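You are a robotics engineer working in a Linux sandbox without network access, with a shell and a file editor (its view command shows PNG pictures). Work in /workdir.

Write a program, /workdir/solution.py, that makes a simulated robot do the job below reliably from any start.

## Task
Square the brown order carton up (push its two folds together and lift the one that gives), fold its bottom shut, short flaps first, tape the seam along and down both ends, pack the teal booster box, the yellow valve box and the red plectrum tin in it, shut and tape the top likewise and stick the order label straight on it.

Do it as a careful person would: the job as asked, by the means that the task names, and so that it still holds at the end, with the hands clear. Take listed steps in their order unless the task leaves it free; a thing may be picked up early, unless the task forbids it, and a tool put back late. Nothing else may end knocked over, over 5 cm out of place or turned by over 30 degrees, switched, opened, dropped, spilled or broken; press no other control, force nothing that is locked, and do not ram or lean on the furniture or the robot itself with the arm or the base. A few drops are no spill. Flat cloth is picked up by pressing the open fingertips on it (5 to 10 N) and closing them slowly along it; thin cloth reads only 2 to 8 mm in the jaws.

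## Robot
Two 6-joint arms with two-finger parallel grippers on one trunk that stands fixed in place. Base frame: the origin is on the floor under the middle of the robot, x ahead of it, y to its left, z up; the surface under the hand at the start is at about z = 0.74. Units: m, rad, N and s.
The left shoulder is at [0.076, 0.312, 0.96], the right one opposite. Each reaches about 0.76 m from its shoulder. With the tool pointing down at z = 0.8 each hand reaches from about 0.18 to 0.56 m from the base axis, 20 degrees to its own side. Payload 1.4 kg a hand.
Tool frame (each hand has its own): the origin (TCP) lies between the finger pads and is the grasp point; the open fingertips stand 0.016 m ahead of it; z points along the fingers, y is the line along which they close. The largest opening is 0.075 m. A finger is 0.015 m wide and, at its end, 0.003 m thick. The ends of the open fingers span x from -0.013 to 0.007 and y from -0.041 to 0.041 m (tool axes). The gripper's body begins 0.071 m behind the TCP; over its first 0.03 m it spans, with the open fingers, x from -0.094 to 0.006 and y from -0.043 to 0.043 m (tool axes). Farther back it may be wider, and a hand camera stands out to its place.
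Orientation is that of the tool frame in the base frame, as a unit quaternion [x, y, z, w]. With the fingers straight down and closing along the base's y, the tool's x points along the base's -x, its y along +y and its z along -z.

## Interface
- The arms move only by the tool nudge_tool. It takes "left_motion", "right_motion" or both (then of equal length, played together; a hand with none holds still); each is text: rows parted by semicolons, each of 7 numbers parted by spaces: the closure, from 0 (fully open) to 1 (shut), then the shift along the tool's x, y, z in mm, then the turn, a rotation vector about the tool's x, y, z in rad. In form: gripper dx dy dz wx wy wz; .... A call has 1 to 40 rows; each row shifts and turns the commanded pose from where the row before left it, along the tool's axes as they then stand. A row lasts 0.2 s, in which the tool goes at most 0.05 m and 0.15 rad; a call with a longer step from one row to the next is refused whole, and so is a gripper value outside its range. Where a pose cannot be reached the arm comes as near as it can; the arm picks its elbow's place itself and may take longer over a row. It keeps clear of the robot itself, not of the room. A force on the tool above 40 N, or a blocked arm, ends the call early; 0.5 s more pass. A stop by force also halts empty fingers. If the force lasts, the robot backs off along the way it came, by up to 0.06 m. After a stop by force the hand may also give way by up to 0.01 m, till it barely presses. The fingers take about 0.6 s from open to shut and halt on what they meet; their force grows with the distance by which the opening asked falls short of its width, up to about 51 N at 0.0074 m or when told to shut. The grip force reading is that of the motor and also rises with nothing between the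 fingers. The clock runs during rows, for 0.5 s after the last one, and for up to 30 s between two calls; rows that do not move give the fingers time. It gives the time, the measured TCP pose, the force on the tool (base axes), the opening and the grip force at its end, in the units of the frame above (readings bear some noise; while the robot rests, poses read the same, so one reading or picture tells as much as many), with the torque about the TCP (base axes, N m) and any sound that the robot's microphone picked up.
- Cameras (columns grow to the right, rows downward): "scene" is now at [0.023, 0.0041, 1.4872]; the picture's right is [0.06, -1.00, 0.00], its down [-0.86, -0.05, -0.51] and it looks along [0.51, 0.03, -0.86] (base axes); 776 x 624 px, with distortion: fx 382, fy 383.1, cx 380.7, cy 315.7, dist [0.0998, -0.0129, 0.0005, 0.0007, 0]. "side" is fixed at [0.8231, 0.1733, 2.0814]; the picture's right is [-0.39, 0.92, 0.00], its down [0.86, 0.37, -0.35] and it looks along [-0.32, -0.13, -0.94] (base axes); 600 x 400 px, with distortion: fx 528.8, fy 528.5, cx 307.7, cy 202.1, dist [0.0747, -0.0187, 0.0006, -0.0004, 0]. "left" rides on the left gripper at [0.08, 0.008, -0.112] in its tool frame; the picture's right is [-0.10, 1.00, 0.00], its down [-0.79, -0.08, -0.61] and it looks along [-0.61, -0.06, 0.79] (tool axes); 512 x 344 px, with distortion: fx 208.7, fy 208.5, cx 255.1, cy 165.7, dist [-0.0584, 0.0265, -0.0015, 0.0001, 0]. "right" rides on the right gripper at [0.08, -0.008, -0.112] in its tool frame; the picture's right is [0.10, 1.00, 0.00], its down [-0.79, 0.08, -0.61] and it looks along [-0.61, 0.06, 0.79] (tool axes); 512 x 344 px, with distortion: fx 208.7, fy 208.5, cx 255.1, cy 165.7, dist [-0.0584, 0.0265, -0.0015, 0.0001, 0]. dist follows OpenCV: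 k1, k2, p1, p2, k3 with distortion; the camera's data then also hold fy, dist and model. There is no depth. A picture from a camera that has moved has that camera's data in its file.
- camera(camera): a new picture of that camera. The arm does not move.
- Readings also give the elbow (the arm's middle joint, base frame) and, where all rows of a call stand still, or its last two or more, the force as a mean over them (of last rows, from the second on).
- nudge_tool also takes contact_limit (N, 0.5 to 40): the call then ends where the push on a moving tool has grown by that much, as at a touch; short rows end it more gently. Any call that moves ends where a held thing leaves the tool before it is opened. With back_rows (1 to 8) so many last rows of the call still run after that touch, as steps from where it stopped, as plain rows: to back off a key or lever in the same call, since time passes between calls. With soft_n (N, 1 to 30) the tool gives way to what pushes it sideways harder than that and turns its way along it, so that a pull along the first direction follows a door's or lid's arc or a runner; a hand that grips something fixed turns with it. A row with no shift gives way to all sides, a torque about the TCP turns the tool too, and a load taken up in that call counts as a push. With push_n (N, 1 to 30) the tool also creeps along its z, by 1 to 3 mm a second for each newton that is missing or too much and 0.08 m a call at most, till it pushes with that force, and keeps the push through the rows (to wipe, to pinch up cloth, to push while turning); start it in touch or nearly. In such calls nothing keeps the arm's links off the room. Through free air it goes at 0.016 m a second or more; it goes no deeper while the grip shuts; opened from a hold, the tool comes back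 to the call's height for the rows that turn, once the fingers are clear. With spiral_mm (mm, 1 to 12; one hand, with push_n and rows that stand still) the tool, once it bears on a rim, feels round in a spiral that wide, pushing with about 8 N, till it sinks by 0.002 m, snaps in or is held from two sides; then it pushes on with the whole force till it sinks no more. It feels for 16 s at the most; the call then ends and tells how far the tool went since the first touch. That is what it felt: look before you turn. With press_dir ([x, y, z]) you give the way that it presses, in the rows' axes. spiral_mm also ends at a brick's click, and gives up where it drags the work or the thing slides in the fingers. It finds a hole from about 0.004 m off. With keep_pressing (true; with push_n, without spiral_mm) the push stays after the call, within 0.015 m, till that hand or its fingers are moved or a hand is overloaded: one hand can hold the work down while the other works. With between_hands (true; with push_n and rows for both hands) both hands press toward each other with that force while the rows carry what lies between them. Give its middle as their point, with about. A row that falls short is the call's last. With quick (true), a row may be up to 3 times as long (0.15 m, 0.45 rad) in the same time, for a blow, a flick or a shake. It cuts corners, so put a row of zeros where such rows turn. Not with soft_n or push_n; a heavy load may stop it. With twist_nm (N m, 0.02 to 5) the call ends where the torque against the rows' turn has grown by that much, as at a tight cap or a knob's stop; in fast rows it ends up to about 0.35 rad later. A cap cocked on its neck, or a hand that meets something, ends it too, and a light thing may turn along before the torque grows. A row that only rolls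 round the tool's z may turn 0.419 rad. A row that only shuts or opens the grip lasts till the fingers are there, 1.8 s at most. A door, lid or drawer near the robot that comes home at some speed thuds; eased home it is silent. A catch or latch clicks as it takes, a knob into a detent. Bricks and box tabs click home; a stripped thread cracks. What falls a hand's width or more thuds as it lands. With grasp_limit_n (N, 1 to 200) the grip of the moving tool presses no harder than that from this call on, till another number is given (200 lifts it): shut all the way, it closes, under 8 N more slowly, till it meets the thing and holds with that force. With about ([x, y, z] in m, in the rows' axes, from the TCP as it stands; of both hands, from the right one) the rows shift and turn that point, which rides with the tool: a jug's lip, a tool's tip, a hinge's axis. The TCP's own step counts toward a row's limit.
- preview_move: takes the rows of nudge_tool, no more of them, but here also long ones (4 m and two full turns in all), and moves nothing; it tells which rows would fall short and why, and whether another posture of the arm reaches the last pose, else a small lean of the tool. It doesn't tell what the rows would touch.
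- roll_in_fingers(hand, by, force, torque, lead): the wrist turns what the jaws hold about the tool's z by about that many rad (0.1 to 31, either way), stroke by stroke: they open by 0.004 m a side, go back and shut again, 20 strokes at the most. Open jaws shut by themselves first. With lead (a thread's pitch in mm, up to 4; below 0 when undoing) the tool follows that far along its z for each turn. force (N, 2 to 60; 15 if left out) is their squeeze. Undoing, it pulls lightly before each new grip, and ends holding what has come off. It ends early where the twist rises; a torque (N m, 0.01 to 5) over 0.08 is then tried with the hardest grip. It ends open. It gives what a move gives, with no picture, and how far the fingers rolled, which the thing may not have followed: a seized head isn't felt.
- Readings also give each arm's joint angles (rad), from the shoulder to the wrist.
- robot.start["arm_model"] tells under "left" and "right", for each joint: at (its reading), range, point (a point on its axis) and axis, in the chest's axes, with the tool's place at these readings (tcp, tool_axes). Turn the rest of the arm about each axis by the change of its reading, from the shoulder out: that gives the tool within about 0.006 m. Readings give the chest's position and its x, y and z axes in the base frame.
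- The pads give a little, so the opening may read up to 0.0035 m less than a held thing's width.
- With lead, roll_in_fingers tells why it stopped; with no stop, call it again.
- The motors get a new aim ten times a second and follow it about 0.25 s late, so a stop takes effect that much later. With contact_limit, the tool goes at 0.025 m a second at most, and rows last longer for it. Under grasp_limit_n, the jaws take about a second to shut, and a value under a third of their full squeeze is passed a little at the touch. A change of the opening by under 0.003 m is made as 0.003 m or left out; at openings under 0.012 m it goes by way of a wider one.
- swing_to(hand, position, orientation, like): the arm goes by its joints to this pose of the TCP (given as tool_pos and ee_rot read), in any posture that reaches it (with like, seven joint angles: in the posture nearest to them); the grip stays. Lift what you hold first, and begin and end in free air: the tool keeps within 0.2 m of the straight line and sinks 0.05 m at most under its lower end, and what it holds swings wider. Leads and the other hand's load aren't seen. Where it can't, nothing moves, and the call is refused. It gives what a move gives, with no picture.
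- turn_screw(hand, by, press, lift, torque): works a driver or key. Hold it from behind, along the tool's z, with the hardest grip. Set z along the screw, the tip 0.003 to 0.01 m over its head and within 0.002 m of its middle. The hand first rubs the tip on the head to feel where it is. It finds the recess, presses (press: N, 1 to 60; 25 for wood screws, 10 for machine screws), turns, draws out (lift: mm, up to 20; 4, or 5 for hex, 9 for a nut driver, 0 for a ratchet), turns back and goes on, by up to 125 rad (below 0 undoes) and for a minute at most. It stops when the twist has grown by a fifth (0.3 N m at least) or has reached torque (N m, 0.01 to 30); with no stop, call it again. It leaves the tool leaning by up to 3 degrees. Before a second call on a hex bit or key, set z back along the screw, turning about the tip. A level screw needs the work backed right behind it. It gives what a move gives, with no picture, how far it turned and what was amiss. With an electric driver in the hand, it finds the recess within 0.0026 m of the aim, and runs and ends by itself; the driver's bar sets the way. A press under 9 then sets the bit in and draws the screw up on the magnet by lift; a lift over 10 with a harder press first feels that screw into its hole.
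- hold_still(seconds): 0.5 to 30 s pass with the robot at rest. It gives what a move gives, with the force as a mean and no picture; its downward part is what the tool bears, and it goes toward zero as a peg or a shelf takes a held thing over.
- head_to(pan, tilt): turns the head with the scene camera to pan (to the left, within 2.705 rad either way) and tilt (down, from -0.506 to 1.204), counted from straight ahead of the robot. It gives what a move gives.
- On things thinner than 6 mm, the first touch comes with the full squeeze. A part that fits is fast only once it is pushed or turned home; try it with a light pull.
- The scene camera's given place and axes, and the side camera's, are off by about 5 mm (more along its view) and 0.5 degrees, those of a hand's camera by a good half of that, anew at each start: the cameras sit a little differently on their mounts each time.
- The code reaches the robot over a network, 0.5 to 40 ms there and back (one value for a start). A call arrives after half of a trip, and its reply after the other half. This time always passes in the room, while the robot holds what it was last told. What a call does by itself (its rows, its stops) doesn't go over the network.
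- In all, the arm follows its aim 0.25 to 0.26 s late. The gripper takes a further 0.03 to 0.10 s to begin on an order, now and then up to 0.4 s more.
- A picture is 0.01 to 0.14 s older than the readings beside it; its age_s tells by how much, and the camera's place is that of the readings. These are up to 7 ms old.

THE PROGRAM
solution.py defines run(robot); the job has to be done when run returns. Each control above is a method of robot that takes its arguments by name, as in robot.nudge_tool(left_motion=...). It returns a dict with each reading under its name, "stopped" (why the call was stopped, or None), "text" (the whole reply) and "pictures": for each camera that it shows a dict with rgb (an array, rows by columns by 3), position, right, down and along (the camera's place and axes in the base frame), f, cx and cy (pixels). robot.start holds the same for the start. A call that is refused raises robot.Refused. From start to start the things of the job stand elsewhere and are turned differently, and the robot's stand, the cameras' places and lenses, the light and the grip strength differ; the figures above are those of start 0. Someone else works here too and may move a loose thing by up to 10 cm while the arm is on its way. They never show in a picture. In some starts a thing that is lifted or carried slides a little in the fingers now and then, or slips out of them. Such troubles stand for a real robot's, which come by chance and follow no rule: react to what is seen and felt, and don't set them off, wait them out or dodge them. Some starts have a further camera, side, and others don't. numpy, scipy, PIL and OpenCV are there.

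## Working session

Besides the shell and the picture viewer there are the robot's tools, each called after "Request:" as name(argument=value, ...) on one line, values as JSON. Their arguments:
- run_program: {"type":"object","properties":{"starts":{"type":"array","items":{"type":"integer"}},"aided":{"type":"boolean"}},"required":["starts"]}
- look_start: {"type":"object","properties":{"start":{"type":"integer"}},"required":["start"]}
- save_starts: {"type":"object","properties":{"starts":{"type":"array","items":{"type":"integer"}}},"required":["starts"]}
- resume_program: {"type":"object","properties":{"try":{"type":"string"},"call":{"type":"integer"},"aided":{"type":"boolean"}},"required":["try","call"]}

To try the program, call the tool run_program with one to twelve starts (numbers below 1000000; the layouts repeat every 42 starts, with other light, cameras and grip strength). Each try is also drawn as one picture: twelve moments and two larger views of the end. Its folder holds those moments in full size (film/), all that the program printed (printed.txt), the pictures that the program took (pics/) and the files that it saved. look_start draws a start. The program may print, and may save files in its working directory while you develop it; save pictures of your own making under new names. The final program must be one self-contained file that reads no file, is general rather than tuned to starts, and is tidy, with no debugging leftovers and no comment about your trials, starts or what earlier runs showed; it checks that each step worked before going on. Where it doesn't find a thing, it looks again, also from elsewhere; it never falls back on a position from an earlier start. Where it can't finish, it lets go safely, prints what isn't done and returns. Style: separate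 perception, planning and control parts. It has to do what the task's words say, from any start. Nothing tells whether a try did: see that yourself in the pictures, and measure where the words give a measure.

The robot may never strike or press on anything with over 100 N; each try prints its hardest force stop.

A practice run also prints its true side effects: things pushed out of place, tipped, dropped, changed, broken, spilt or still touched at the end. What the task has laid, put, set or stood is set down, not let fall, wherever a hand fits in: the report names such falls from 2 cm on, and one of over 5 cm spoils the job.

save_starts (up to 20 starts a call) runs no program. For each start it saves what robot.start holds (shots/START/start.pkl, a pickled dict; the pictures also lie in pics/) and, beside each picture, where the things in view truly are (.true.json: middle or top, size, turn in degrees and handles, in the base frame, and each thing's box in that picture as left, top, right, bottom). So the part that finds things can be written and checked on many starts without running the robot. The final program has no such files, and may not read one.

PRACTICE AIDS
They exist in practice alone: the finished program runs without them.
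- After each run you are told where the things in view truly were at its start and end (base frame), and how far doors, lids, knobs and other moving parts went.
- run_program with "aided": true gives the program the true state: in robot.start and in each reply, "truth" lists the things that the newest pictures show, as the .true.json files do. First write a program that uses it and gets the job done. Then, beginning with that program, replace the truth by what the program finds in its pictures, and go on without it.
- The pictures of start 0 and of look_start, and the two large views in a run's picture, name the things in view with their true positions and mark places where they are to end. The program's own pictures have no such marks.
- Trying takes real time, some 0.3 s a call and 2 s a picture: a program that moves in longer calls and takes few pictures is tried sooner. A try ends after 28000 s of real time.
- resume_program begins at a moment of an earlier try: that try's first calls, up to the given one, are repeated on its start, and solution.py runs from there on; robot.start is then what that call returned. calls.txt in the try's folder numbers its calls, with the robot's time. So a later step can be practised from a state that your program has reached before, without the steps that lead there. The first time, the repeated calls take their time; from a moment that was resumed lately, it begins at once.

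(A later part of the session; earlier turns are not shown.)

```bash
cd /workdir; ls; cat dev/lib1.py; cat dev/e2.py; cat dev/e3.py
```

```text
dev
pics
runs
shots
solution.py
start0
tmp
import pickle
import numpy as np, cv2
from scipy.spatial.transform import Rotation
np.set_printoptions(precision=3, suppress=True, linewidth=200)
X,Y,Z=np.eye(3)
HANDS=('left','right')
def unit(v):
    v=np.asarray(v,float); return v/np.linalg.norm(v)
def turn(axis,deg): return Rotation.from_rotvec(unit(axis)*np.radians(deg)).as_matrix()
def heading(deg): return np.array([np.cos(np.radians(deg)),np.sin(np.radians(deg)),0.0])
def axes(z,x=None,y=None):
    z=unit(z)
    if x is None: x=np.cross(y,z)
    x=unit(np.asarray(x,float)-z*(np.asarray(x,float)@z))
    return np.column_stack([x,np.cross(z,x),z])
def pose(p,R=np.eye(3)):
    T=np.eye(4); T[:3,:3]=R; T[:3,3]=p; return T
def inv(T): return pose(-T[:3,:3].T@T[:3,3],T[:3,:3].T)
def at(T,p): return np.asarray(p,float)@T[:3,:3].T+T[:3,3]
def shifted(T,d): return pose(T[:3,3]+d,T[:3,:3])
def rotvec(R): return Rotation.from_matrix(R).as_rotvec()
def blend(A,B,f):
    return pose(A[:3,3]+f*(B[:3,3]-A[:3,3]),A[:3,:3]@Rotation.from_rotvec(f*rotvec(A[:3,:3].T@B[:3,:3])).as_matrix())
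DOWN=axes(-Z,x=-X)
TIP=0.016
def tip_pose(p,R): return pose(np.asarray(p)-TIP*R[:,2],R)
LOW=np.array([-2.583,-1.536,0.035,-1.536,0.035,-2.059]); HIGH=np.array([3.019,2.059,3.054,1.536,3.107,2.059])
def side(h): return 1 if h=='right' else -1
def solve(h,T):
    s=side(h); p=T[:3,3]; x,z=T[:3,0],T[:3,2]
    rel=p-0.1663*z-0.044*x-np.array([0.06,-0.3*s,0.9601]); az=np.arctan2(rel[1],rel[0])
    e=np.array([np.cos(az),np.sin(az),0]); n=np.array([-e[1],e[0],0])
    yaw=np.arcsin(np.clip(z@n,-1,1)); pitch=np.arctan2(-z[2],z@e)
    d=e*np.cos(pitch)-Z*np.sin(pitch); x0=np.cross(n,d); roll=np.arctan2(x@np.cross(z,x0),x@x0)
    r=np.hypot(rel[0],rel[1])-0.02-0.074*np.cos(pitch); up=rel[2]+0.074*np.sin(pitch)
    a,b=0.264,0.25224; D=np.hypot(r,up); Dc=np.clip(D,0.02,a+b-1e-6)
    q2=np.arctan2(r,up)-np.arccos(np.clip((a*a+Dc*Dc-b*b)/(2*a*Dc),-1,1))
    q3=np.pi-np.arccos(np.clip((a*a+b*b-Dc*Dc)/(2*a*b),-1,1))+0.24018
    q=np.array([s*az,q2,q3,pitch-q2-q3+np.pi/2,np.pi/2-s*yaw,s*roll])
    return q,min((q-LOW).min(),(HIGH-q).min(),(a+b-D-0.005)*8)
def chain(h,q):
    s=side(h); az=s*q[0]; e=np.array([np.cos(az),np.sin(az),0]); n=np.array([-e[1],e[0],0])
    B=np.array([0.06,-0.3*s,0.9601]); S=B+0.02*e
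    dirn=lambda a: e*np.cos(a)-Z*np.sin(a)
    E=S+0.264*dirn(q[1]-np.pi/2); F=E+0.25224*dirn(q[1]+q[2]-np.pi/2-0.24018)
    d=dirn(q[1]+q[2]+q[3]-np.pi/2); W=F+0.074*d; yaw=-s*(q[4]-np.pi/2)
    z=d*np.cos(yaw)+n*np.sin(yaw); x0=np.cross(n,d); x=x0*np.cos(s*q[5])+np.cross(z,x0)*np.sin(s*q[5])
    T=pose(W+0.1663*z+0.044*x,np.column_stack([x,np.cross(z,x),z]))
    return T,np.array([B,S,E,F,W,W]),np.array([s*Z,n,n,n,s*x0,s*z])
def forward(h,q): return chain(h,q)[0]
def jacobian(h,q,point=None):
    T,P,A=chain(h,q); p=T[:3,3] if point is None else point
    return np.vstack([np.cross(A,p-P).T,A.T])
class Arms:
    def __init__(s,robot):
        s.robot=robot; s.state=robot.start; s.log=[]
        s.aim={h:s.read(h) for h in HANDS}
        s.closure={h:(1.0 if s.state[h+'_grasp_force']>10 else 1-s.state[h+'_width']/0.075) for h in HANDS}
        s.closure={h:float(np.clip(v,0,1)) for h,v in s.closure.items()}
    def read(s,h): return pose(s.state[h+'_tool_pos'],Rotation.from_quat(s.state[h+'_ee_rot']).as_matrix())
    def joints(s,h): return np.delete(s.state[h+'_joint angles'],2)
    def force(s,h): return np.array(s.state[h+'_wrist_force'])
    def width(s,h): return s.state[h+'_width']
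    def note(s,tag):
        s.log.append(dict(tag=tag,aim={h:s.aim[h].copy() for h in HANDS},state={k:v for k,v in s.state.items() if k not in('pictures','text')}))
    def play(s,paths,**opt):
        n=len(next(iter(paths.values())))
        for i in range(0,n,40):
            arg={}; part={h:[s.aim[h]]+list(p[i:i+40]) for h,p in paths.items()}
            for h,p in part.items():
                rows=[]
                for A,B in zip(p,p[1:]):
                    D=inv(A)@B; rows.append(' '.join('%.5f'%v for v in (s.closure[h],*(D[:3,3]*1000),*rotvec(D[:3,:3]))))
                arg[h+'_motion']=';'.join(rows)
            s.state=s.robot.nudge_tool(**arg,**opt)
            why=s.state['stopped']; extra=s.state['text'].split('t: ')[0]
            if why or extra: print('  !',(why or extra)[:230])
            for h,p in part.items(): s.aim[h]=s.read(h) if why else p[-1]
            s.note('stop' if why else 'ok')
            if why: return False
        return True
    def move(s,step=0.03,spin=0.12,rest=0,**kw):
        goals={h:kw.pop(h) for h in HANDS if h in kw}
        goals={h:(g if isinstance(g,list) else [g]) for h,g in goals.items()}
        paths={h:[] for h in goals}; last={h:s.aim[h] for h in goals}
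        for k in range(len(next(iter(goals.values())))):
            n=1
            for h in goals:
                D=inv(last[h])@goals[h][k]
                n=max(n,int(np.ceil(np.linalg.norm(D[:3,3])/step)),int(np.ceil(np.linalg.norm(rotvec(D[:3,:3]))/spin)))
            for h in goals:
                paths[h]+=[blend(last[h],goals[h][k],(i+1)/n) for i in range(n)]; last[h]=goals[h][k]
        for h in goals:
            m=min(solve(h,T)[1] for T in paths[h])
            if m<0: print('  ! out of reach',h,round(m,3),solve(h,min(paths[h],key=lambda T:solve(h,T)[1]))[0])
            paths[h]+=[paths[h][-1]]*rest
        return s.play(paths,**kw)
    def swing(s,step=0.04,**goals):
        qs={h:(solve(h,s.aim[h])[0],solve(h,g)[0]) for h,g in goals.items()}
        n=max(2,int(max(np.abs(b-a).max() for a,b in qs.values())/0.1)+1)
        return s.move(step=step,spin=0.14,**{h:[forward(h,a+(b-a)*(i+1)/n) for i in range(n-1)]+[goals[h]] for h,(a,b) in qs.items()})
    def grip(s,rest=1,**kw):
        c={h:kw.pop(h) for h in HANDS if h in kw}; s.closure.update(c)
        return s.play({h:[s.aim[h]]*rest for h in c},**kw)
    def settle(s,tries=3,tol=0.002,**goals):
        for i in range(tries):
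            new={}
            for h,G in goals.items():
                M=s.read(h); e=G[:3,3]-M[:3,3]; w=rotvec(G[:3,:3]@M[:3,:3].T)
                if np.linalg.norm(e)>tol or np.linalg.norm(w)>0.02:
                    new[h]=pose(s.aim[h][:3,3]+0.8*e,Rotation.from_rotvec(0.8*w).as_matrix()@s.aim[h][:3,:3])
            if not new: break
            s.move(**new)
    def err(s,h,G):
        M=s.read(h); return (M[:3,3]-G[:3,3])*1000,np.degrees(rotvec(M[:3,:3]@G[:3,:3].T))
    def save(s): pickle.dump(s.log,open('log.pkl','wb'))
def truth(rep): return {t['name'].replace('brown order carton','C'):t for t in rep['truth']}
def show(A,tag='',cam='scene',what=('C',)):
    r=A.robot.camera(camera=cam); T=truth(r); r=A.state
    out=[tag,'t',r['t']]
    for w in what:
        c=T.get(w,{}); out+=[w[:8],c.get('centre'),c.get('yaw'),c.get('tilt')]
    out.append(' '.join('%s%s=%.0f'%(k.split()[1][0],k.split()[2][0],v['now']) for k,v in sorted(T.items()) if k.startswith('C ') and 'now' in v and abs(v['now'])>2.5 and k!='C back wall'))
    print(*out,'FL',r['left_wrist_force'],'FR',r['right_wrist_force'])
    A.log.append(dict(tag='truth',truth=T))
    return T
ROLLER=np.array([.2355,-.0335,0]); ROLL=np.array([.1295,.026,0])
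def gun_grip(gx,psi,rev):
    s,c=np.sin(np.radians(psi)),np.cos(np.radians(psi))
    return pose([gx,0,0],axes([s,0,-c],y=[0,-1.0 if rev else 1.0,0]))
def gun_at(c,T,lam):
    l=np.radians(lam); x=-np.sin(l)*T-np.cos(l)*Z; y=-np.cos(l)*T+np.sin(l)*Z
    R=np.column_stack([x,y,np.cross(x,y)]); return pose(c-R@ROLLER,R)
def run(robot):
    A=Arms(robot)
    try: job(A,robot)
    finally: A.save()
def job(A,robot):
    G0=pose([0.402,-0.317,0.769])
    nat=gun_grip(0.03,10,False); rev=gun_grip(0.025,20,True)
    A.closure['right']=0.2
    A.swing(right=shifted(G0@nat,0.1*Z)); A.move(right=G0@nat); A.settle(right=G0@nat); A.grip(right=1)
    A.move(right=shifted(G0@nat,0.06*Z),step=0.015); print(A.err('right',shifted(G0@nat,0.06*Z)))
    show(A,'lift',what=['red tape gun'])
    G1=pose(np.array([0.50,-0.285,0.769])-turn(Z,52)@ROLL,turn(Z,52))
    A.move(right=shifted(G1@nat,0.06*Z),step=0.02,spin=0.08); A.move(right=G1@nat,step=0.01); A.settle(right=G1@nat)
    G1=A.read('right')@inv(nat); print(G1[:3])
    A.grip(right=0.2); A.move(right=shifted(G1@nat,0.09*Z))
    G1=pose([*G1[:2,3],0.769],turn(Z,np.degrees(np.arctan2(G1[1,0],G1[0,0]))))
    A.swing(right=shifted(G1@rev,0.09*Z)); A.move(right=G1@rev); A.settle(right=G1@rev); print(A.err('right',G1@rev))
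    show(A,'regrasp',cam='right',what=['red tape gun'])
    A.grip(right=1); print(A.width('right'))
    A.move(right=shifted(G1@rev,0.16*Z),step=0.015); print(A.err('right',shifted(G1@rev,0.16*Z)))
    show(A,'lift',what=['red tape gun'])
    T=heading(170)
    G=gun_at(np.array([0.50,-0.08,0.86]),T,20)@rev
    A.swing(right=G,step=0.025); print(A.err('right',G)); A.settle(right=G); print(A.err('right',G),A.joints('right'))
    show(A,'ready',what=['red tape gun'])

    A.closure['left']=0
    RL=turn(Y,-20)@DOWN
    A.swing(left=tip_pose([0.42,0.08,0.80],RL)); A.move(left=tip_pose([0.42,0.08,0.715],RL),step=0.015)
    def go(x,z,lam,tag,**kw):
        G=gun_at(np.array([0.50,-0.08,0])+T*x+z*Z,T,lam)@rev
        A.move(right=A.aim['right']@inv(go.G)@G,step=0.01,spin=0.06,**kw); go.G=G
        print(tag,'roller',at(A.read('right')@inv(rev),ROLLER),repr(A.state['text'][-90:]) if 'sound' in A.state['text'] else '')
        show(A,tag,what=['red tape gun'])
    go.G=G
    go(0,0.80,20,'near'); go(0,0.765,20,'touch'); go(0,0.74,20,'press'); go(0.04,0.74,20,'roll'); go(0.09,0.74,20,'roll'); go(0.09,0.80,20,'lift')
def run(robot):
    A=Arms(robot)
    try: job(A,robot)
    finally: A.save()
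def job(A,robot):
    rev=gun_grip(0.025,20,True); T=heading(170)
    A.aim['left']=tip_pose([0.42,0.08,0.715],turn(Y,-20)@DOWN)
    def go(x,z,lam,tag,tw=0,y=0,**kw):
        G=gun_at(np.array([0.50,-0.08+y,0])+T*x+z*Z,T,lam)@rev
        A.move(right=G,step=0.015,spin=0.08,**kw)
        print(tag,'roller',at(A.read('right')@inv(rev),ROLLER),[l for l in A.state['text'].split('\n') if not l.startswith(('left','right','t:','chest','head'))])
        show(A,tag,what=['C','red tape gun'])
    go(0.12,0.86,20,'up'); go(0.14,0.94,30,'up'); go(0.10,0.94,30,'right',y=-0.10); go(0.10,0.94,30,'right',y=-0.18); go(0.08,0.86,30,'slack',y=-0.10)
    robot.camera(camera='side')
```

```bash
cd /workdir; ls runs; ls runs/012_start8 runs/012_start8/pics; cat runs/012_start8/printed.txt | tail -40; cat dev/mont.py
```

```text
004_start2
005_start2
006_start2
007_start2
008_start18
009_start8
010_start8
011_start8
012_start8
runs/012_start8:
calls.txt
film
film.png
log.pkl
pics
printed.txt
solution.py

runs/012_start8/pics:
055_scene.json
055_scene.png
057_scene.json
057_scene.png
059_scene.json
059_scene.png
061_scene.json
061_scene.png
063_scene.json
063_scene.png
064_side.json
064_side.png
up roller [ 0.38  -0.061  0.857] []
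up t 61.9 C [0.466, 0.09, 0.742] -90.0 0 red tape [0.373, -0.068, 1.002] -15.0 88  FL [-5.6, 2.2, 18.7] FR [0.4, -1.6, -7.9]
up roller [ 0.346 -0.06   0.923] []
up t 63.6 C [0.467, 0.089, 0.742] -90.0 0 red tape [0.316, -0.06, 1.064] -16.0 87  FL [-5.1, 1.7, 18.6] FR [0.3, 0.4, -8.8]
right roller [ 0.391 -0.167  0.933] []
right t 65.8 C [0.467, 0.089, 0.742] -90.0 0 red tape [0.36, -0.168, 1.077] -12.0 90  FL [-5.7, 1.6, 19.0] FR [-2.7, 3.4, -9.6]
right roller [ 0.393 -0.249  0.938] []
right t 67.5 C [0.467, 0.089, 0.742] -90.0 0 red tape [0.359, -0.244, 1.085] -12.0 90  FL [-5.3, 2.0, 17.9] FR [-2.4, 4.8, -8.8]
slack roller [ 0.413 -0.156  0.867] []
slack t 69.7 C [0.467, 0.089, 0.742] -90.0 0 red tape [0.383, -0.162, 1.012] -7.0 92  FL [-6.0, 2.1, 19.0] FR [-0.1, -3.1, -0.7]
import sys,cv2,glob,numpy as np,os
def mont(files,cols,scale,out,flip=True,crop=None):
    ims=[]
    for f in files:
        im=cv2.imread(f)
        if flip and ('_left' in f or '_right' in f): im=im[::-1,::-1]
        if crop: im=im[crop[1]:crop[3],crop[0]:crop[2]]
        im=cv2.resize(im,None,fx=scale,fy=scale,interpolation=cv2.INTER_CUBIC if scale>1 else cv2.INTER_AREA)
        cv2.putText(im,os.path.basename(f)[:-4],(4,14),0,0.5,(0,255,255),1); ims.append(im)
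    H=max(i.shape[0] for i in ims);W=max(i.shape[1] for i in ims)
    rows=(len(ims)+cols-1)//cols; o=np.zeros((rows*H,cols*W,3),np.uint8)
    for k,i in enumerate(ims): o[k//cols*H:k//cols*H+i.shape[0],k%cols*W:k%cols*W+i.shape[1]]=i
    cv2.imwrite(out,o)
if __name__=='__main__':
    crop=None; a=sys.argv[1:]
    if a[0].startswith('c='): crop=[int(v) for v in a[0][2:].split(',')]; a=a[1:]
    mont(a[2:],int(a[0]),float(a[1]),'/workdir/tmp/a.png',crop=crop)
```

```bash
cd /workdir; python3 dev/mont.py c=250,130,600,420 3 1.6 runs/012_start8/pics/0{55,57,59,61,63}_scene.png; ls start0/pics pics | head -30
```

```text
pics:

start0/pics:
000_left.json
000_left.png
000_right.json
000_right.png
000_scene.json
000_scene.png
000_side.json
000_side.png
```

View /workdir/tmp/a.png

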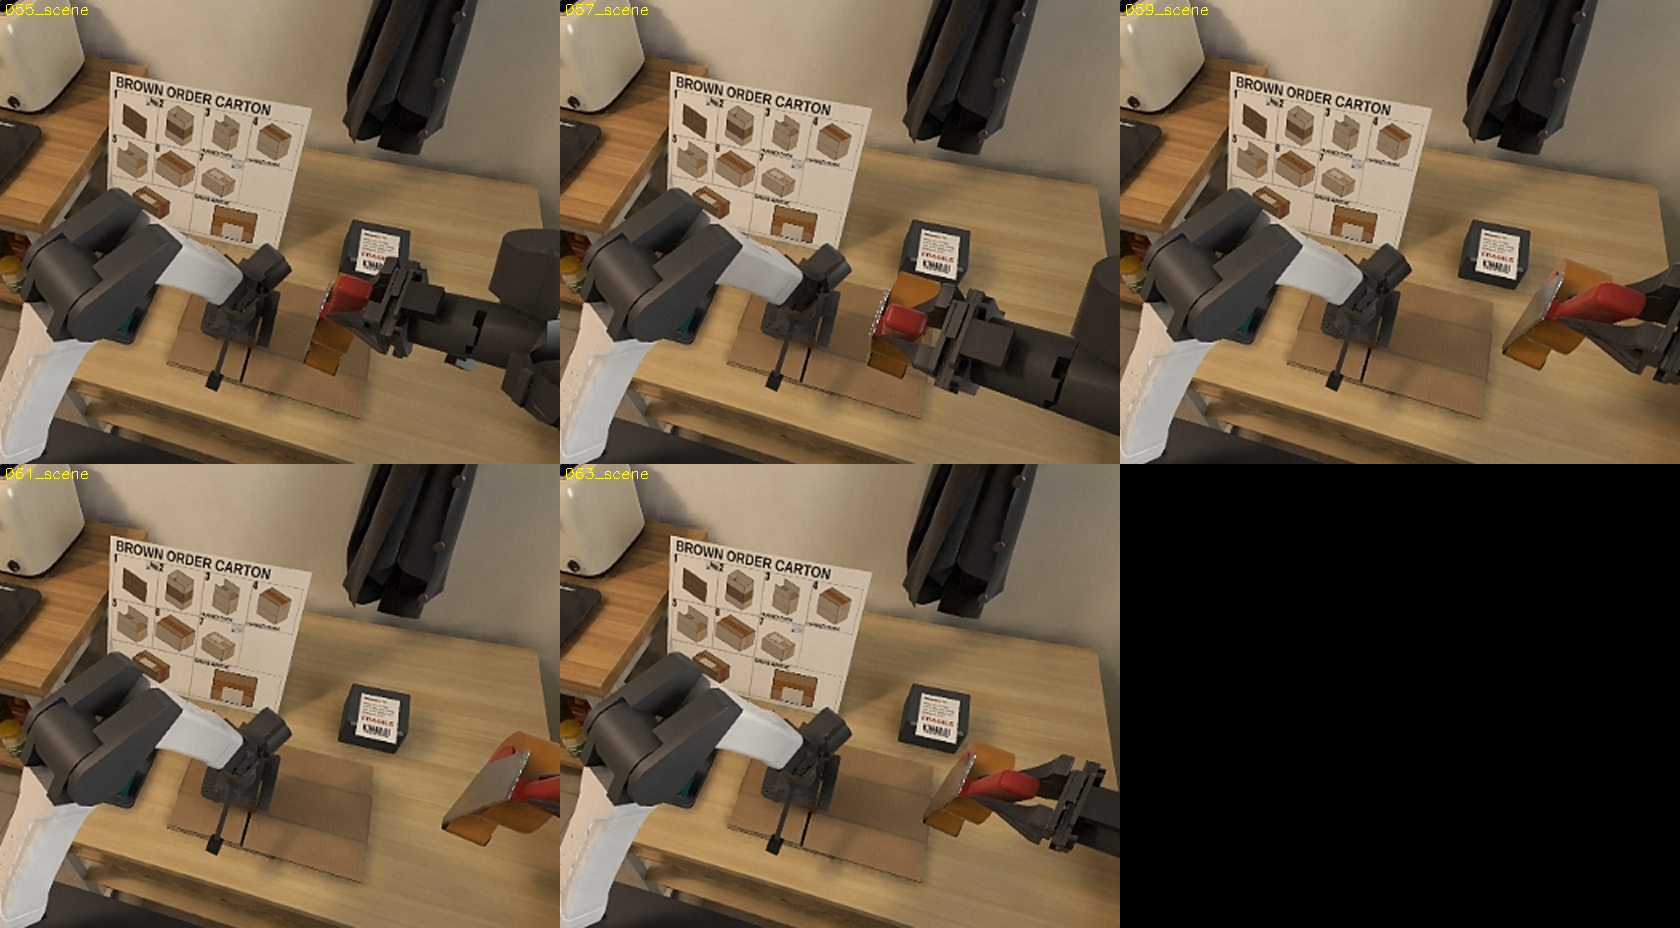

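View /workdir/runs/012_start8/film.png

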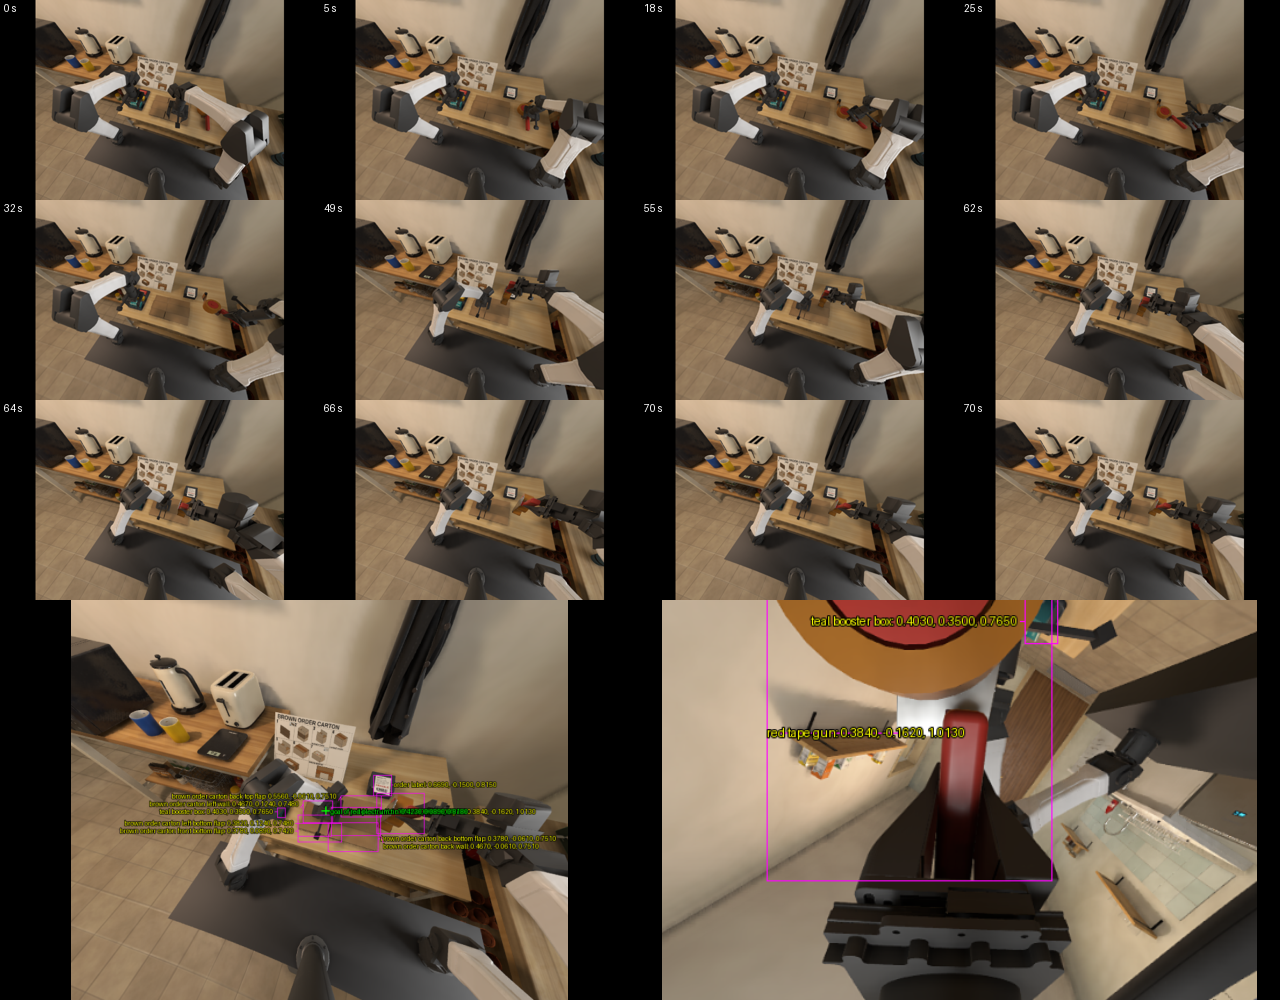

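View /workdir/start0/pics/000_scene.png

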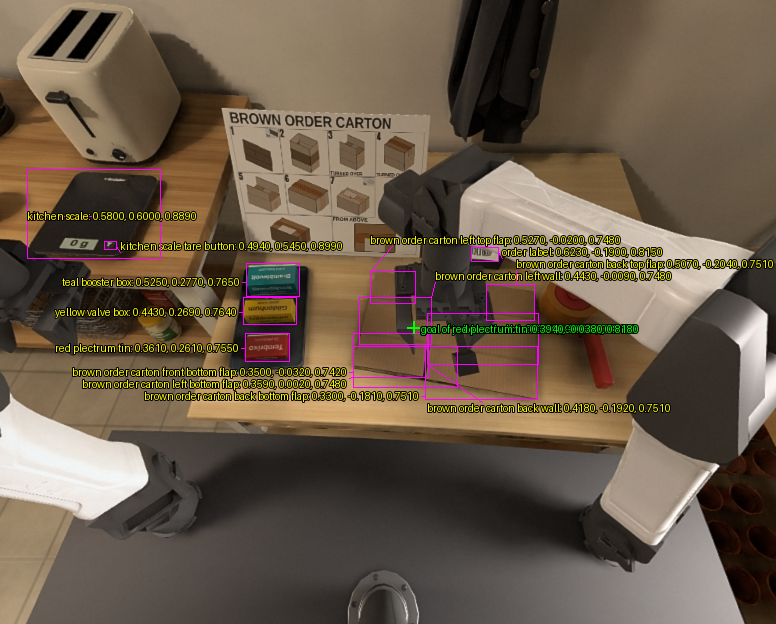

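```bash
cd /workdir; ls runs/011_start8/pics; cat runs/011_start8/printed.txt | tail -30; python3 dev/mont.py c=400,250,560,410 3 3.2 runs/011_start8/pics/04[2-9]_scene.png runs/011_start8/pics/05*_scene.png runs/012_start8/pics/059_scene.png
```

```text
000_left.json
000_left.png
000_right.json
000_right.png
000_scene.json
000_scene.png
000_side.json
000_side.png
009_scene.json
009_scene.png
024_right.json
024_right.png
028_scene.json
028_scene.png
035_scene.json
035_scene.png
040_scene.json
040_scene.png
042_scene.json
042_scene.png
044_scene.json
044_scene.png
046_scene.json
046_scene.png
048_scene.json
048_scene.png
050_scene.json
050_scene.png
(array([-18.9,   0.4, -22.1]), array([0.198, 4.613, 0.362]))
lift t 9.1 red tape [0.473, -0.299, 0.801] 0.0 5  FL [0.5, 0.5, 0.6] FR [0.1, 0.2, -7.2]
[[ 0.616 -0.788 -0.009  0.443]
 [ 0.788  0.616  0.007 -0.404]
 [ 0.    -0.012  1.     0.769]]
(array([ 1.679, -0.76 , -0.1  ]), array([-0.176, -0.456, -0.036]))
regrasp t 28.4 red tape [0.486, -0.321, 0.769] 51.0 0  FL [0.2, 0.5, 0.2] FR [0.5, 0.6, 2.9]
0.0218
(array([ -9.021,  -2.96 , -28.2  ]), array([-1.078,  4.408, -0.234]))
lift t 32.5 red tape [0.476, -0.325, 0.896] 51.0 6  FL [-0.1, 0.6, -0.1] FR [0.0, 0.2, -7.4]
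(array([ -2.8  ,  -8.235, -37.663]), array([-2.803,  8.94 , -2.864]))
(array([-0.5  ,  0.465, -1.363]), array([-0.001,  0.11 ,  0.285])) [ 0.267  0.082  1.82   0.237  0.641 -0.841]
ready t 45.8 red tape [0.495, -0.085, 1.004] -15.0 88  FL [-0.1, -0.6, 0.3] FR [5.1, 0.1, -3.4]
near roller [ 0.511 -0.075  0.82 ] 
near t 52.4 red tape [0.502, -0.083, 0.966] -12.0 89  FL [-4.7, 2.8, 19.6] FR [0.6, -0.9, -0.2]
touch roller [ 0.517 -0.074  0.787] 
touch t 53.7 red tape [0.507, -0.081, 0.934] -12.0 89  FL [-4.4, 1.3, 18.7] FR [1.1, -1.0, 0.6]
press roller [ 0.525 -0.071  0.769] 
press t 54.9 red tape [0.513, -0.079, 0.915] -10.0 90  FL [-3.5, 2.1, 18.4] FR [0.2, -1.7, 0.7]
roll roller [ 0.509 -0.057  0.77 ] 
roll t 56.4 red tape [0.487, -0.067, 0.914] -5.0 91  FL [-5.8, 1.9, 20.3] FR [6.7, 0.4, -1.7]
roll roller [ 0.465 -0.049  0.771] 
roll t 58.2 red tape [0.441, -0.06, 0.914] -4.0 91  FL [-4.6, 2.6, 18.9] FR [6.6, 0.8, -1.4]
lift roller [ 0.422 -0.064  0.792] 
lift t 60.1 red tape [0.412, -0.07, 0.937] -12.0 89  FL [-5.7, 3.1, 19.2] FR [0.0, 0.2, -8.9]
```

View /workdir/tmp/a.png

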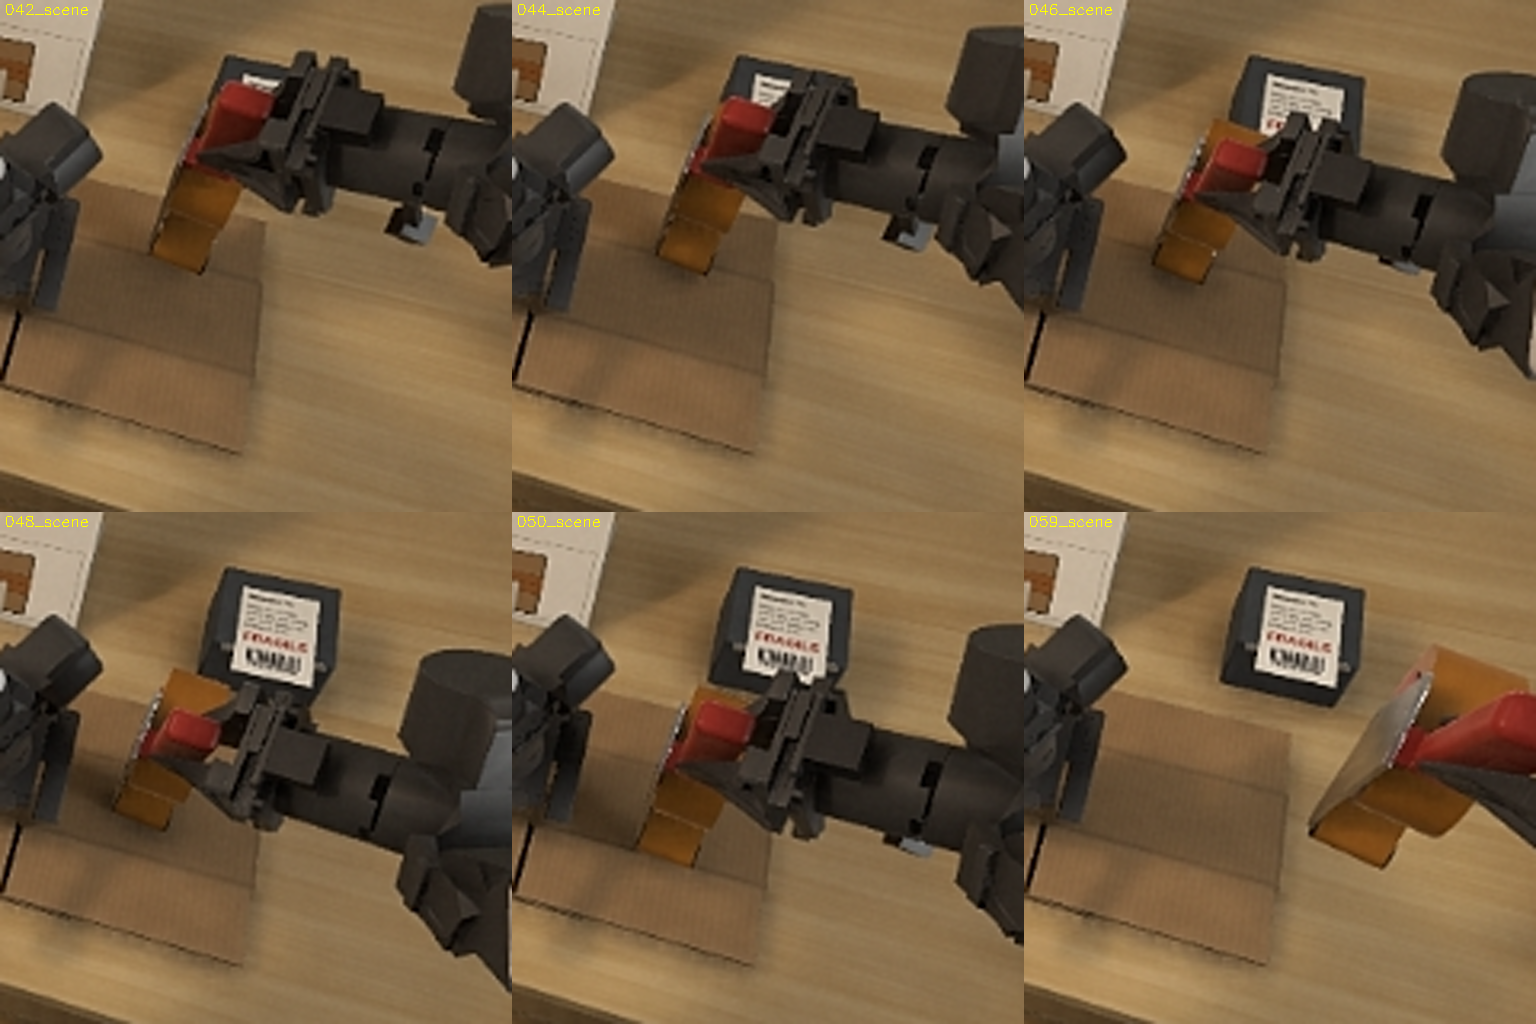

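```bash
cd /workdir; ls runs/*/pics | grep -n -E "right|:" | head -60; ls tmp; cat tmp/ortho.py
```

```text
1:runs/004_start2/pics:
4:000_right.json
5:000_right.png
12:008_right.json
13:008_right.png
14:010_right.json
15:010_right.png
16:012_right.json
17:012_right.png
18:014_right.json
19:014_right.png
20:017_right.json
21:017_right.png
22:021_right.json
23:021_right.png
24:024_right.json
25:024_right.png
26:026_right.json
27:026_right.png
33:runs/005_start2/pics:
36:000_right.json
37:000_right.png
42:004_right.json
43:004_right.png
44:007_right.json
45:007_right.png
46:011_right.json
47:011_right.png
48:013_right.json
49:013_right.png
55:runs/006_start2/pics:
58:000_right.json
59:000_right.png
64:005_right.json
65:005_right.png
66:007_right.json
67:007_right.png
76:020_right.json
77:020_right.png
79:runs/007_start2/pics:
82:000_right.json
83:000_right.png
101:runs/008_start18/pics:
104:000_right.json
105:000_right.png
112:016_right.json
113:016_right.png
117:runs/009_start8/pics:
120:000_right.json
121:000_right.png
128:014_right.json
129:014_right.png
159:runs/010_start8/pics:
162:000_right.json
163:000_right.png
170:024_right.json
171:024_right.png
177:runs/011_start8/pics:
180:000_right.json
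181:000_right.png
a.png
b.png
ortho.py
import cv2,numpy as np,pickle,sys
def project(cam,P):
    P=np.asarray(P,float); d=P-np.asarray(cam['position'])
    x=d@np.asarray(cam['right']);y=d@np.asarray(cam['down']);z=d@np.asarray(cam['along'])
    x=x/z;y=y/z
    k1,k2,p1,p2,k3=cam['dist'];r2=x*x+y*y;g=1+k1*r2+k2*r2*r2+k3*r2**3
    return np.stack([cam['f']*(x*g+2*p1*x*y+p2*(r2+2*x*x))+cam['cx'],cam['fy']*(y*g+p1*(r2+2*y*y)+2*p2*x*y)+cam['cy']],-1)
def ortho(cam,z,x0=0.15,x1=0.85,y0=-0.65,y1=0.5,res=0.002):
    xs=np.arange(x1,x0,-res);ys=np.arange(y1,y0,-res)
    X,Y=np.meshgrid(xs,ys,indexing='ij')
    uv=project(cam,np.stack([X,Y,np.full_like(X,z)],-1)).astype(np.float32)
    return cv2.remap(np.ascontiguousarray(cam['rgb'][...,::-1]),uv[...,0],uv[...,1],cv2.INTER_CUBIC)
import json
def load(f):
    c=json.load(open(f+'.json')); c['rgb']=cv2.imread(f+'.png')[...,::-1]; return c
def grid(o,x0,x1,y0,y1,res,s=0.1):
    for x in np.arange(np.ceil(x0/s)*s,x1,s):
        r=int((x1-x)/res); cv2.putText(o,'%.2f'%x,(2,r+4),0,0.4,(0,255,255),1)
        for y in np.arange(np.ceil(y0/s)*s,y1,s): cv2.circle(o,(int((y1-y)/res),r),1,(255,255,0),-1)
    for y in np.arange(np.ceil(y0/s)*s,y1,s):
        c=int((y1-y)/res); cv2.putText(o,'%.2f'%y,(c-14,10),0,0.35,(0,255,255),1)
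    return o
def ray(c,u,v):
    K=np.array([[c['f'],0,c['cx']],[0,c['fy'],c['cy']],[0,0,1]])
    x,y=cv2.undistortPoints(np.array([[[u,v]]],float),K,np.array(c['dist'],float))[0,0]
    return np.array(c['position']),np.array(c['along'])+x*np.array(c['right'])+y*np.array(c['down'])
```

```bash
cd /workdir; python3 dev/mont.py 3 1.25 runs/004_start2/pics/0{17,21,24,26}_right.png runs/005_start2/pics/0{04,07,11,13}_right.png runs/011_start8/pics/024_right.png
```

```text
(no output)
```

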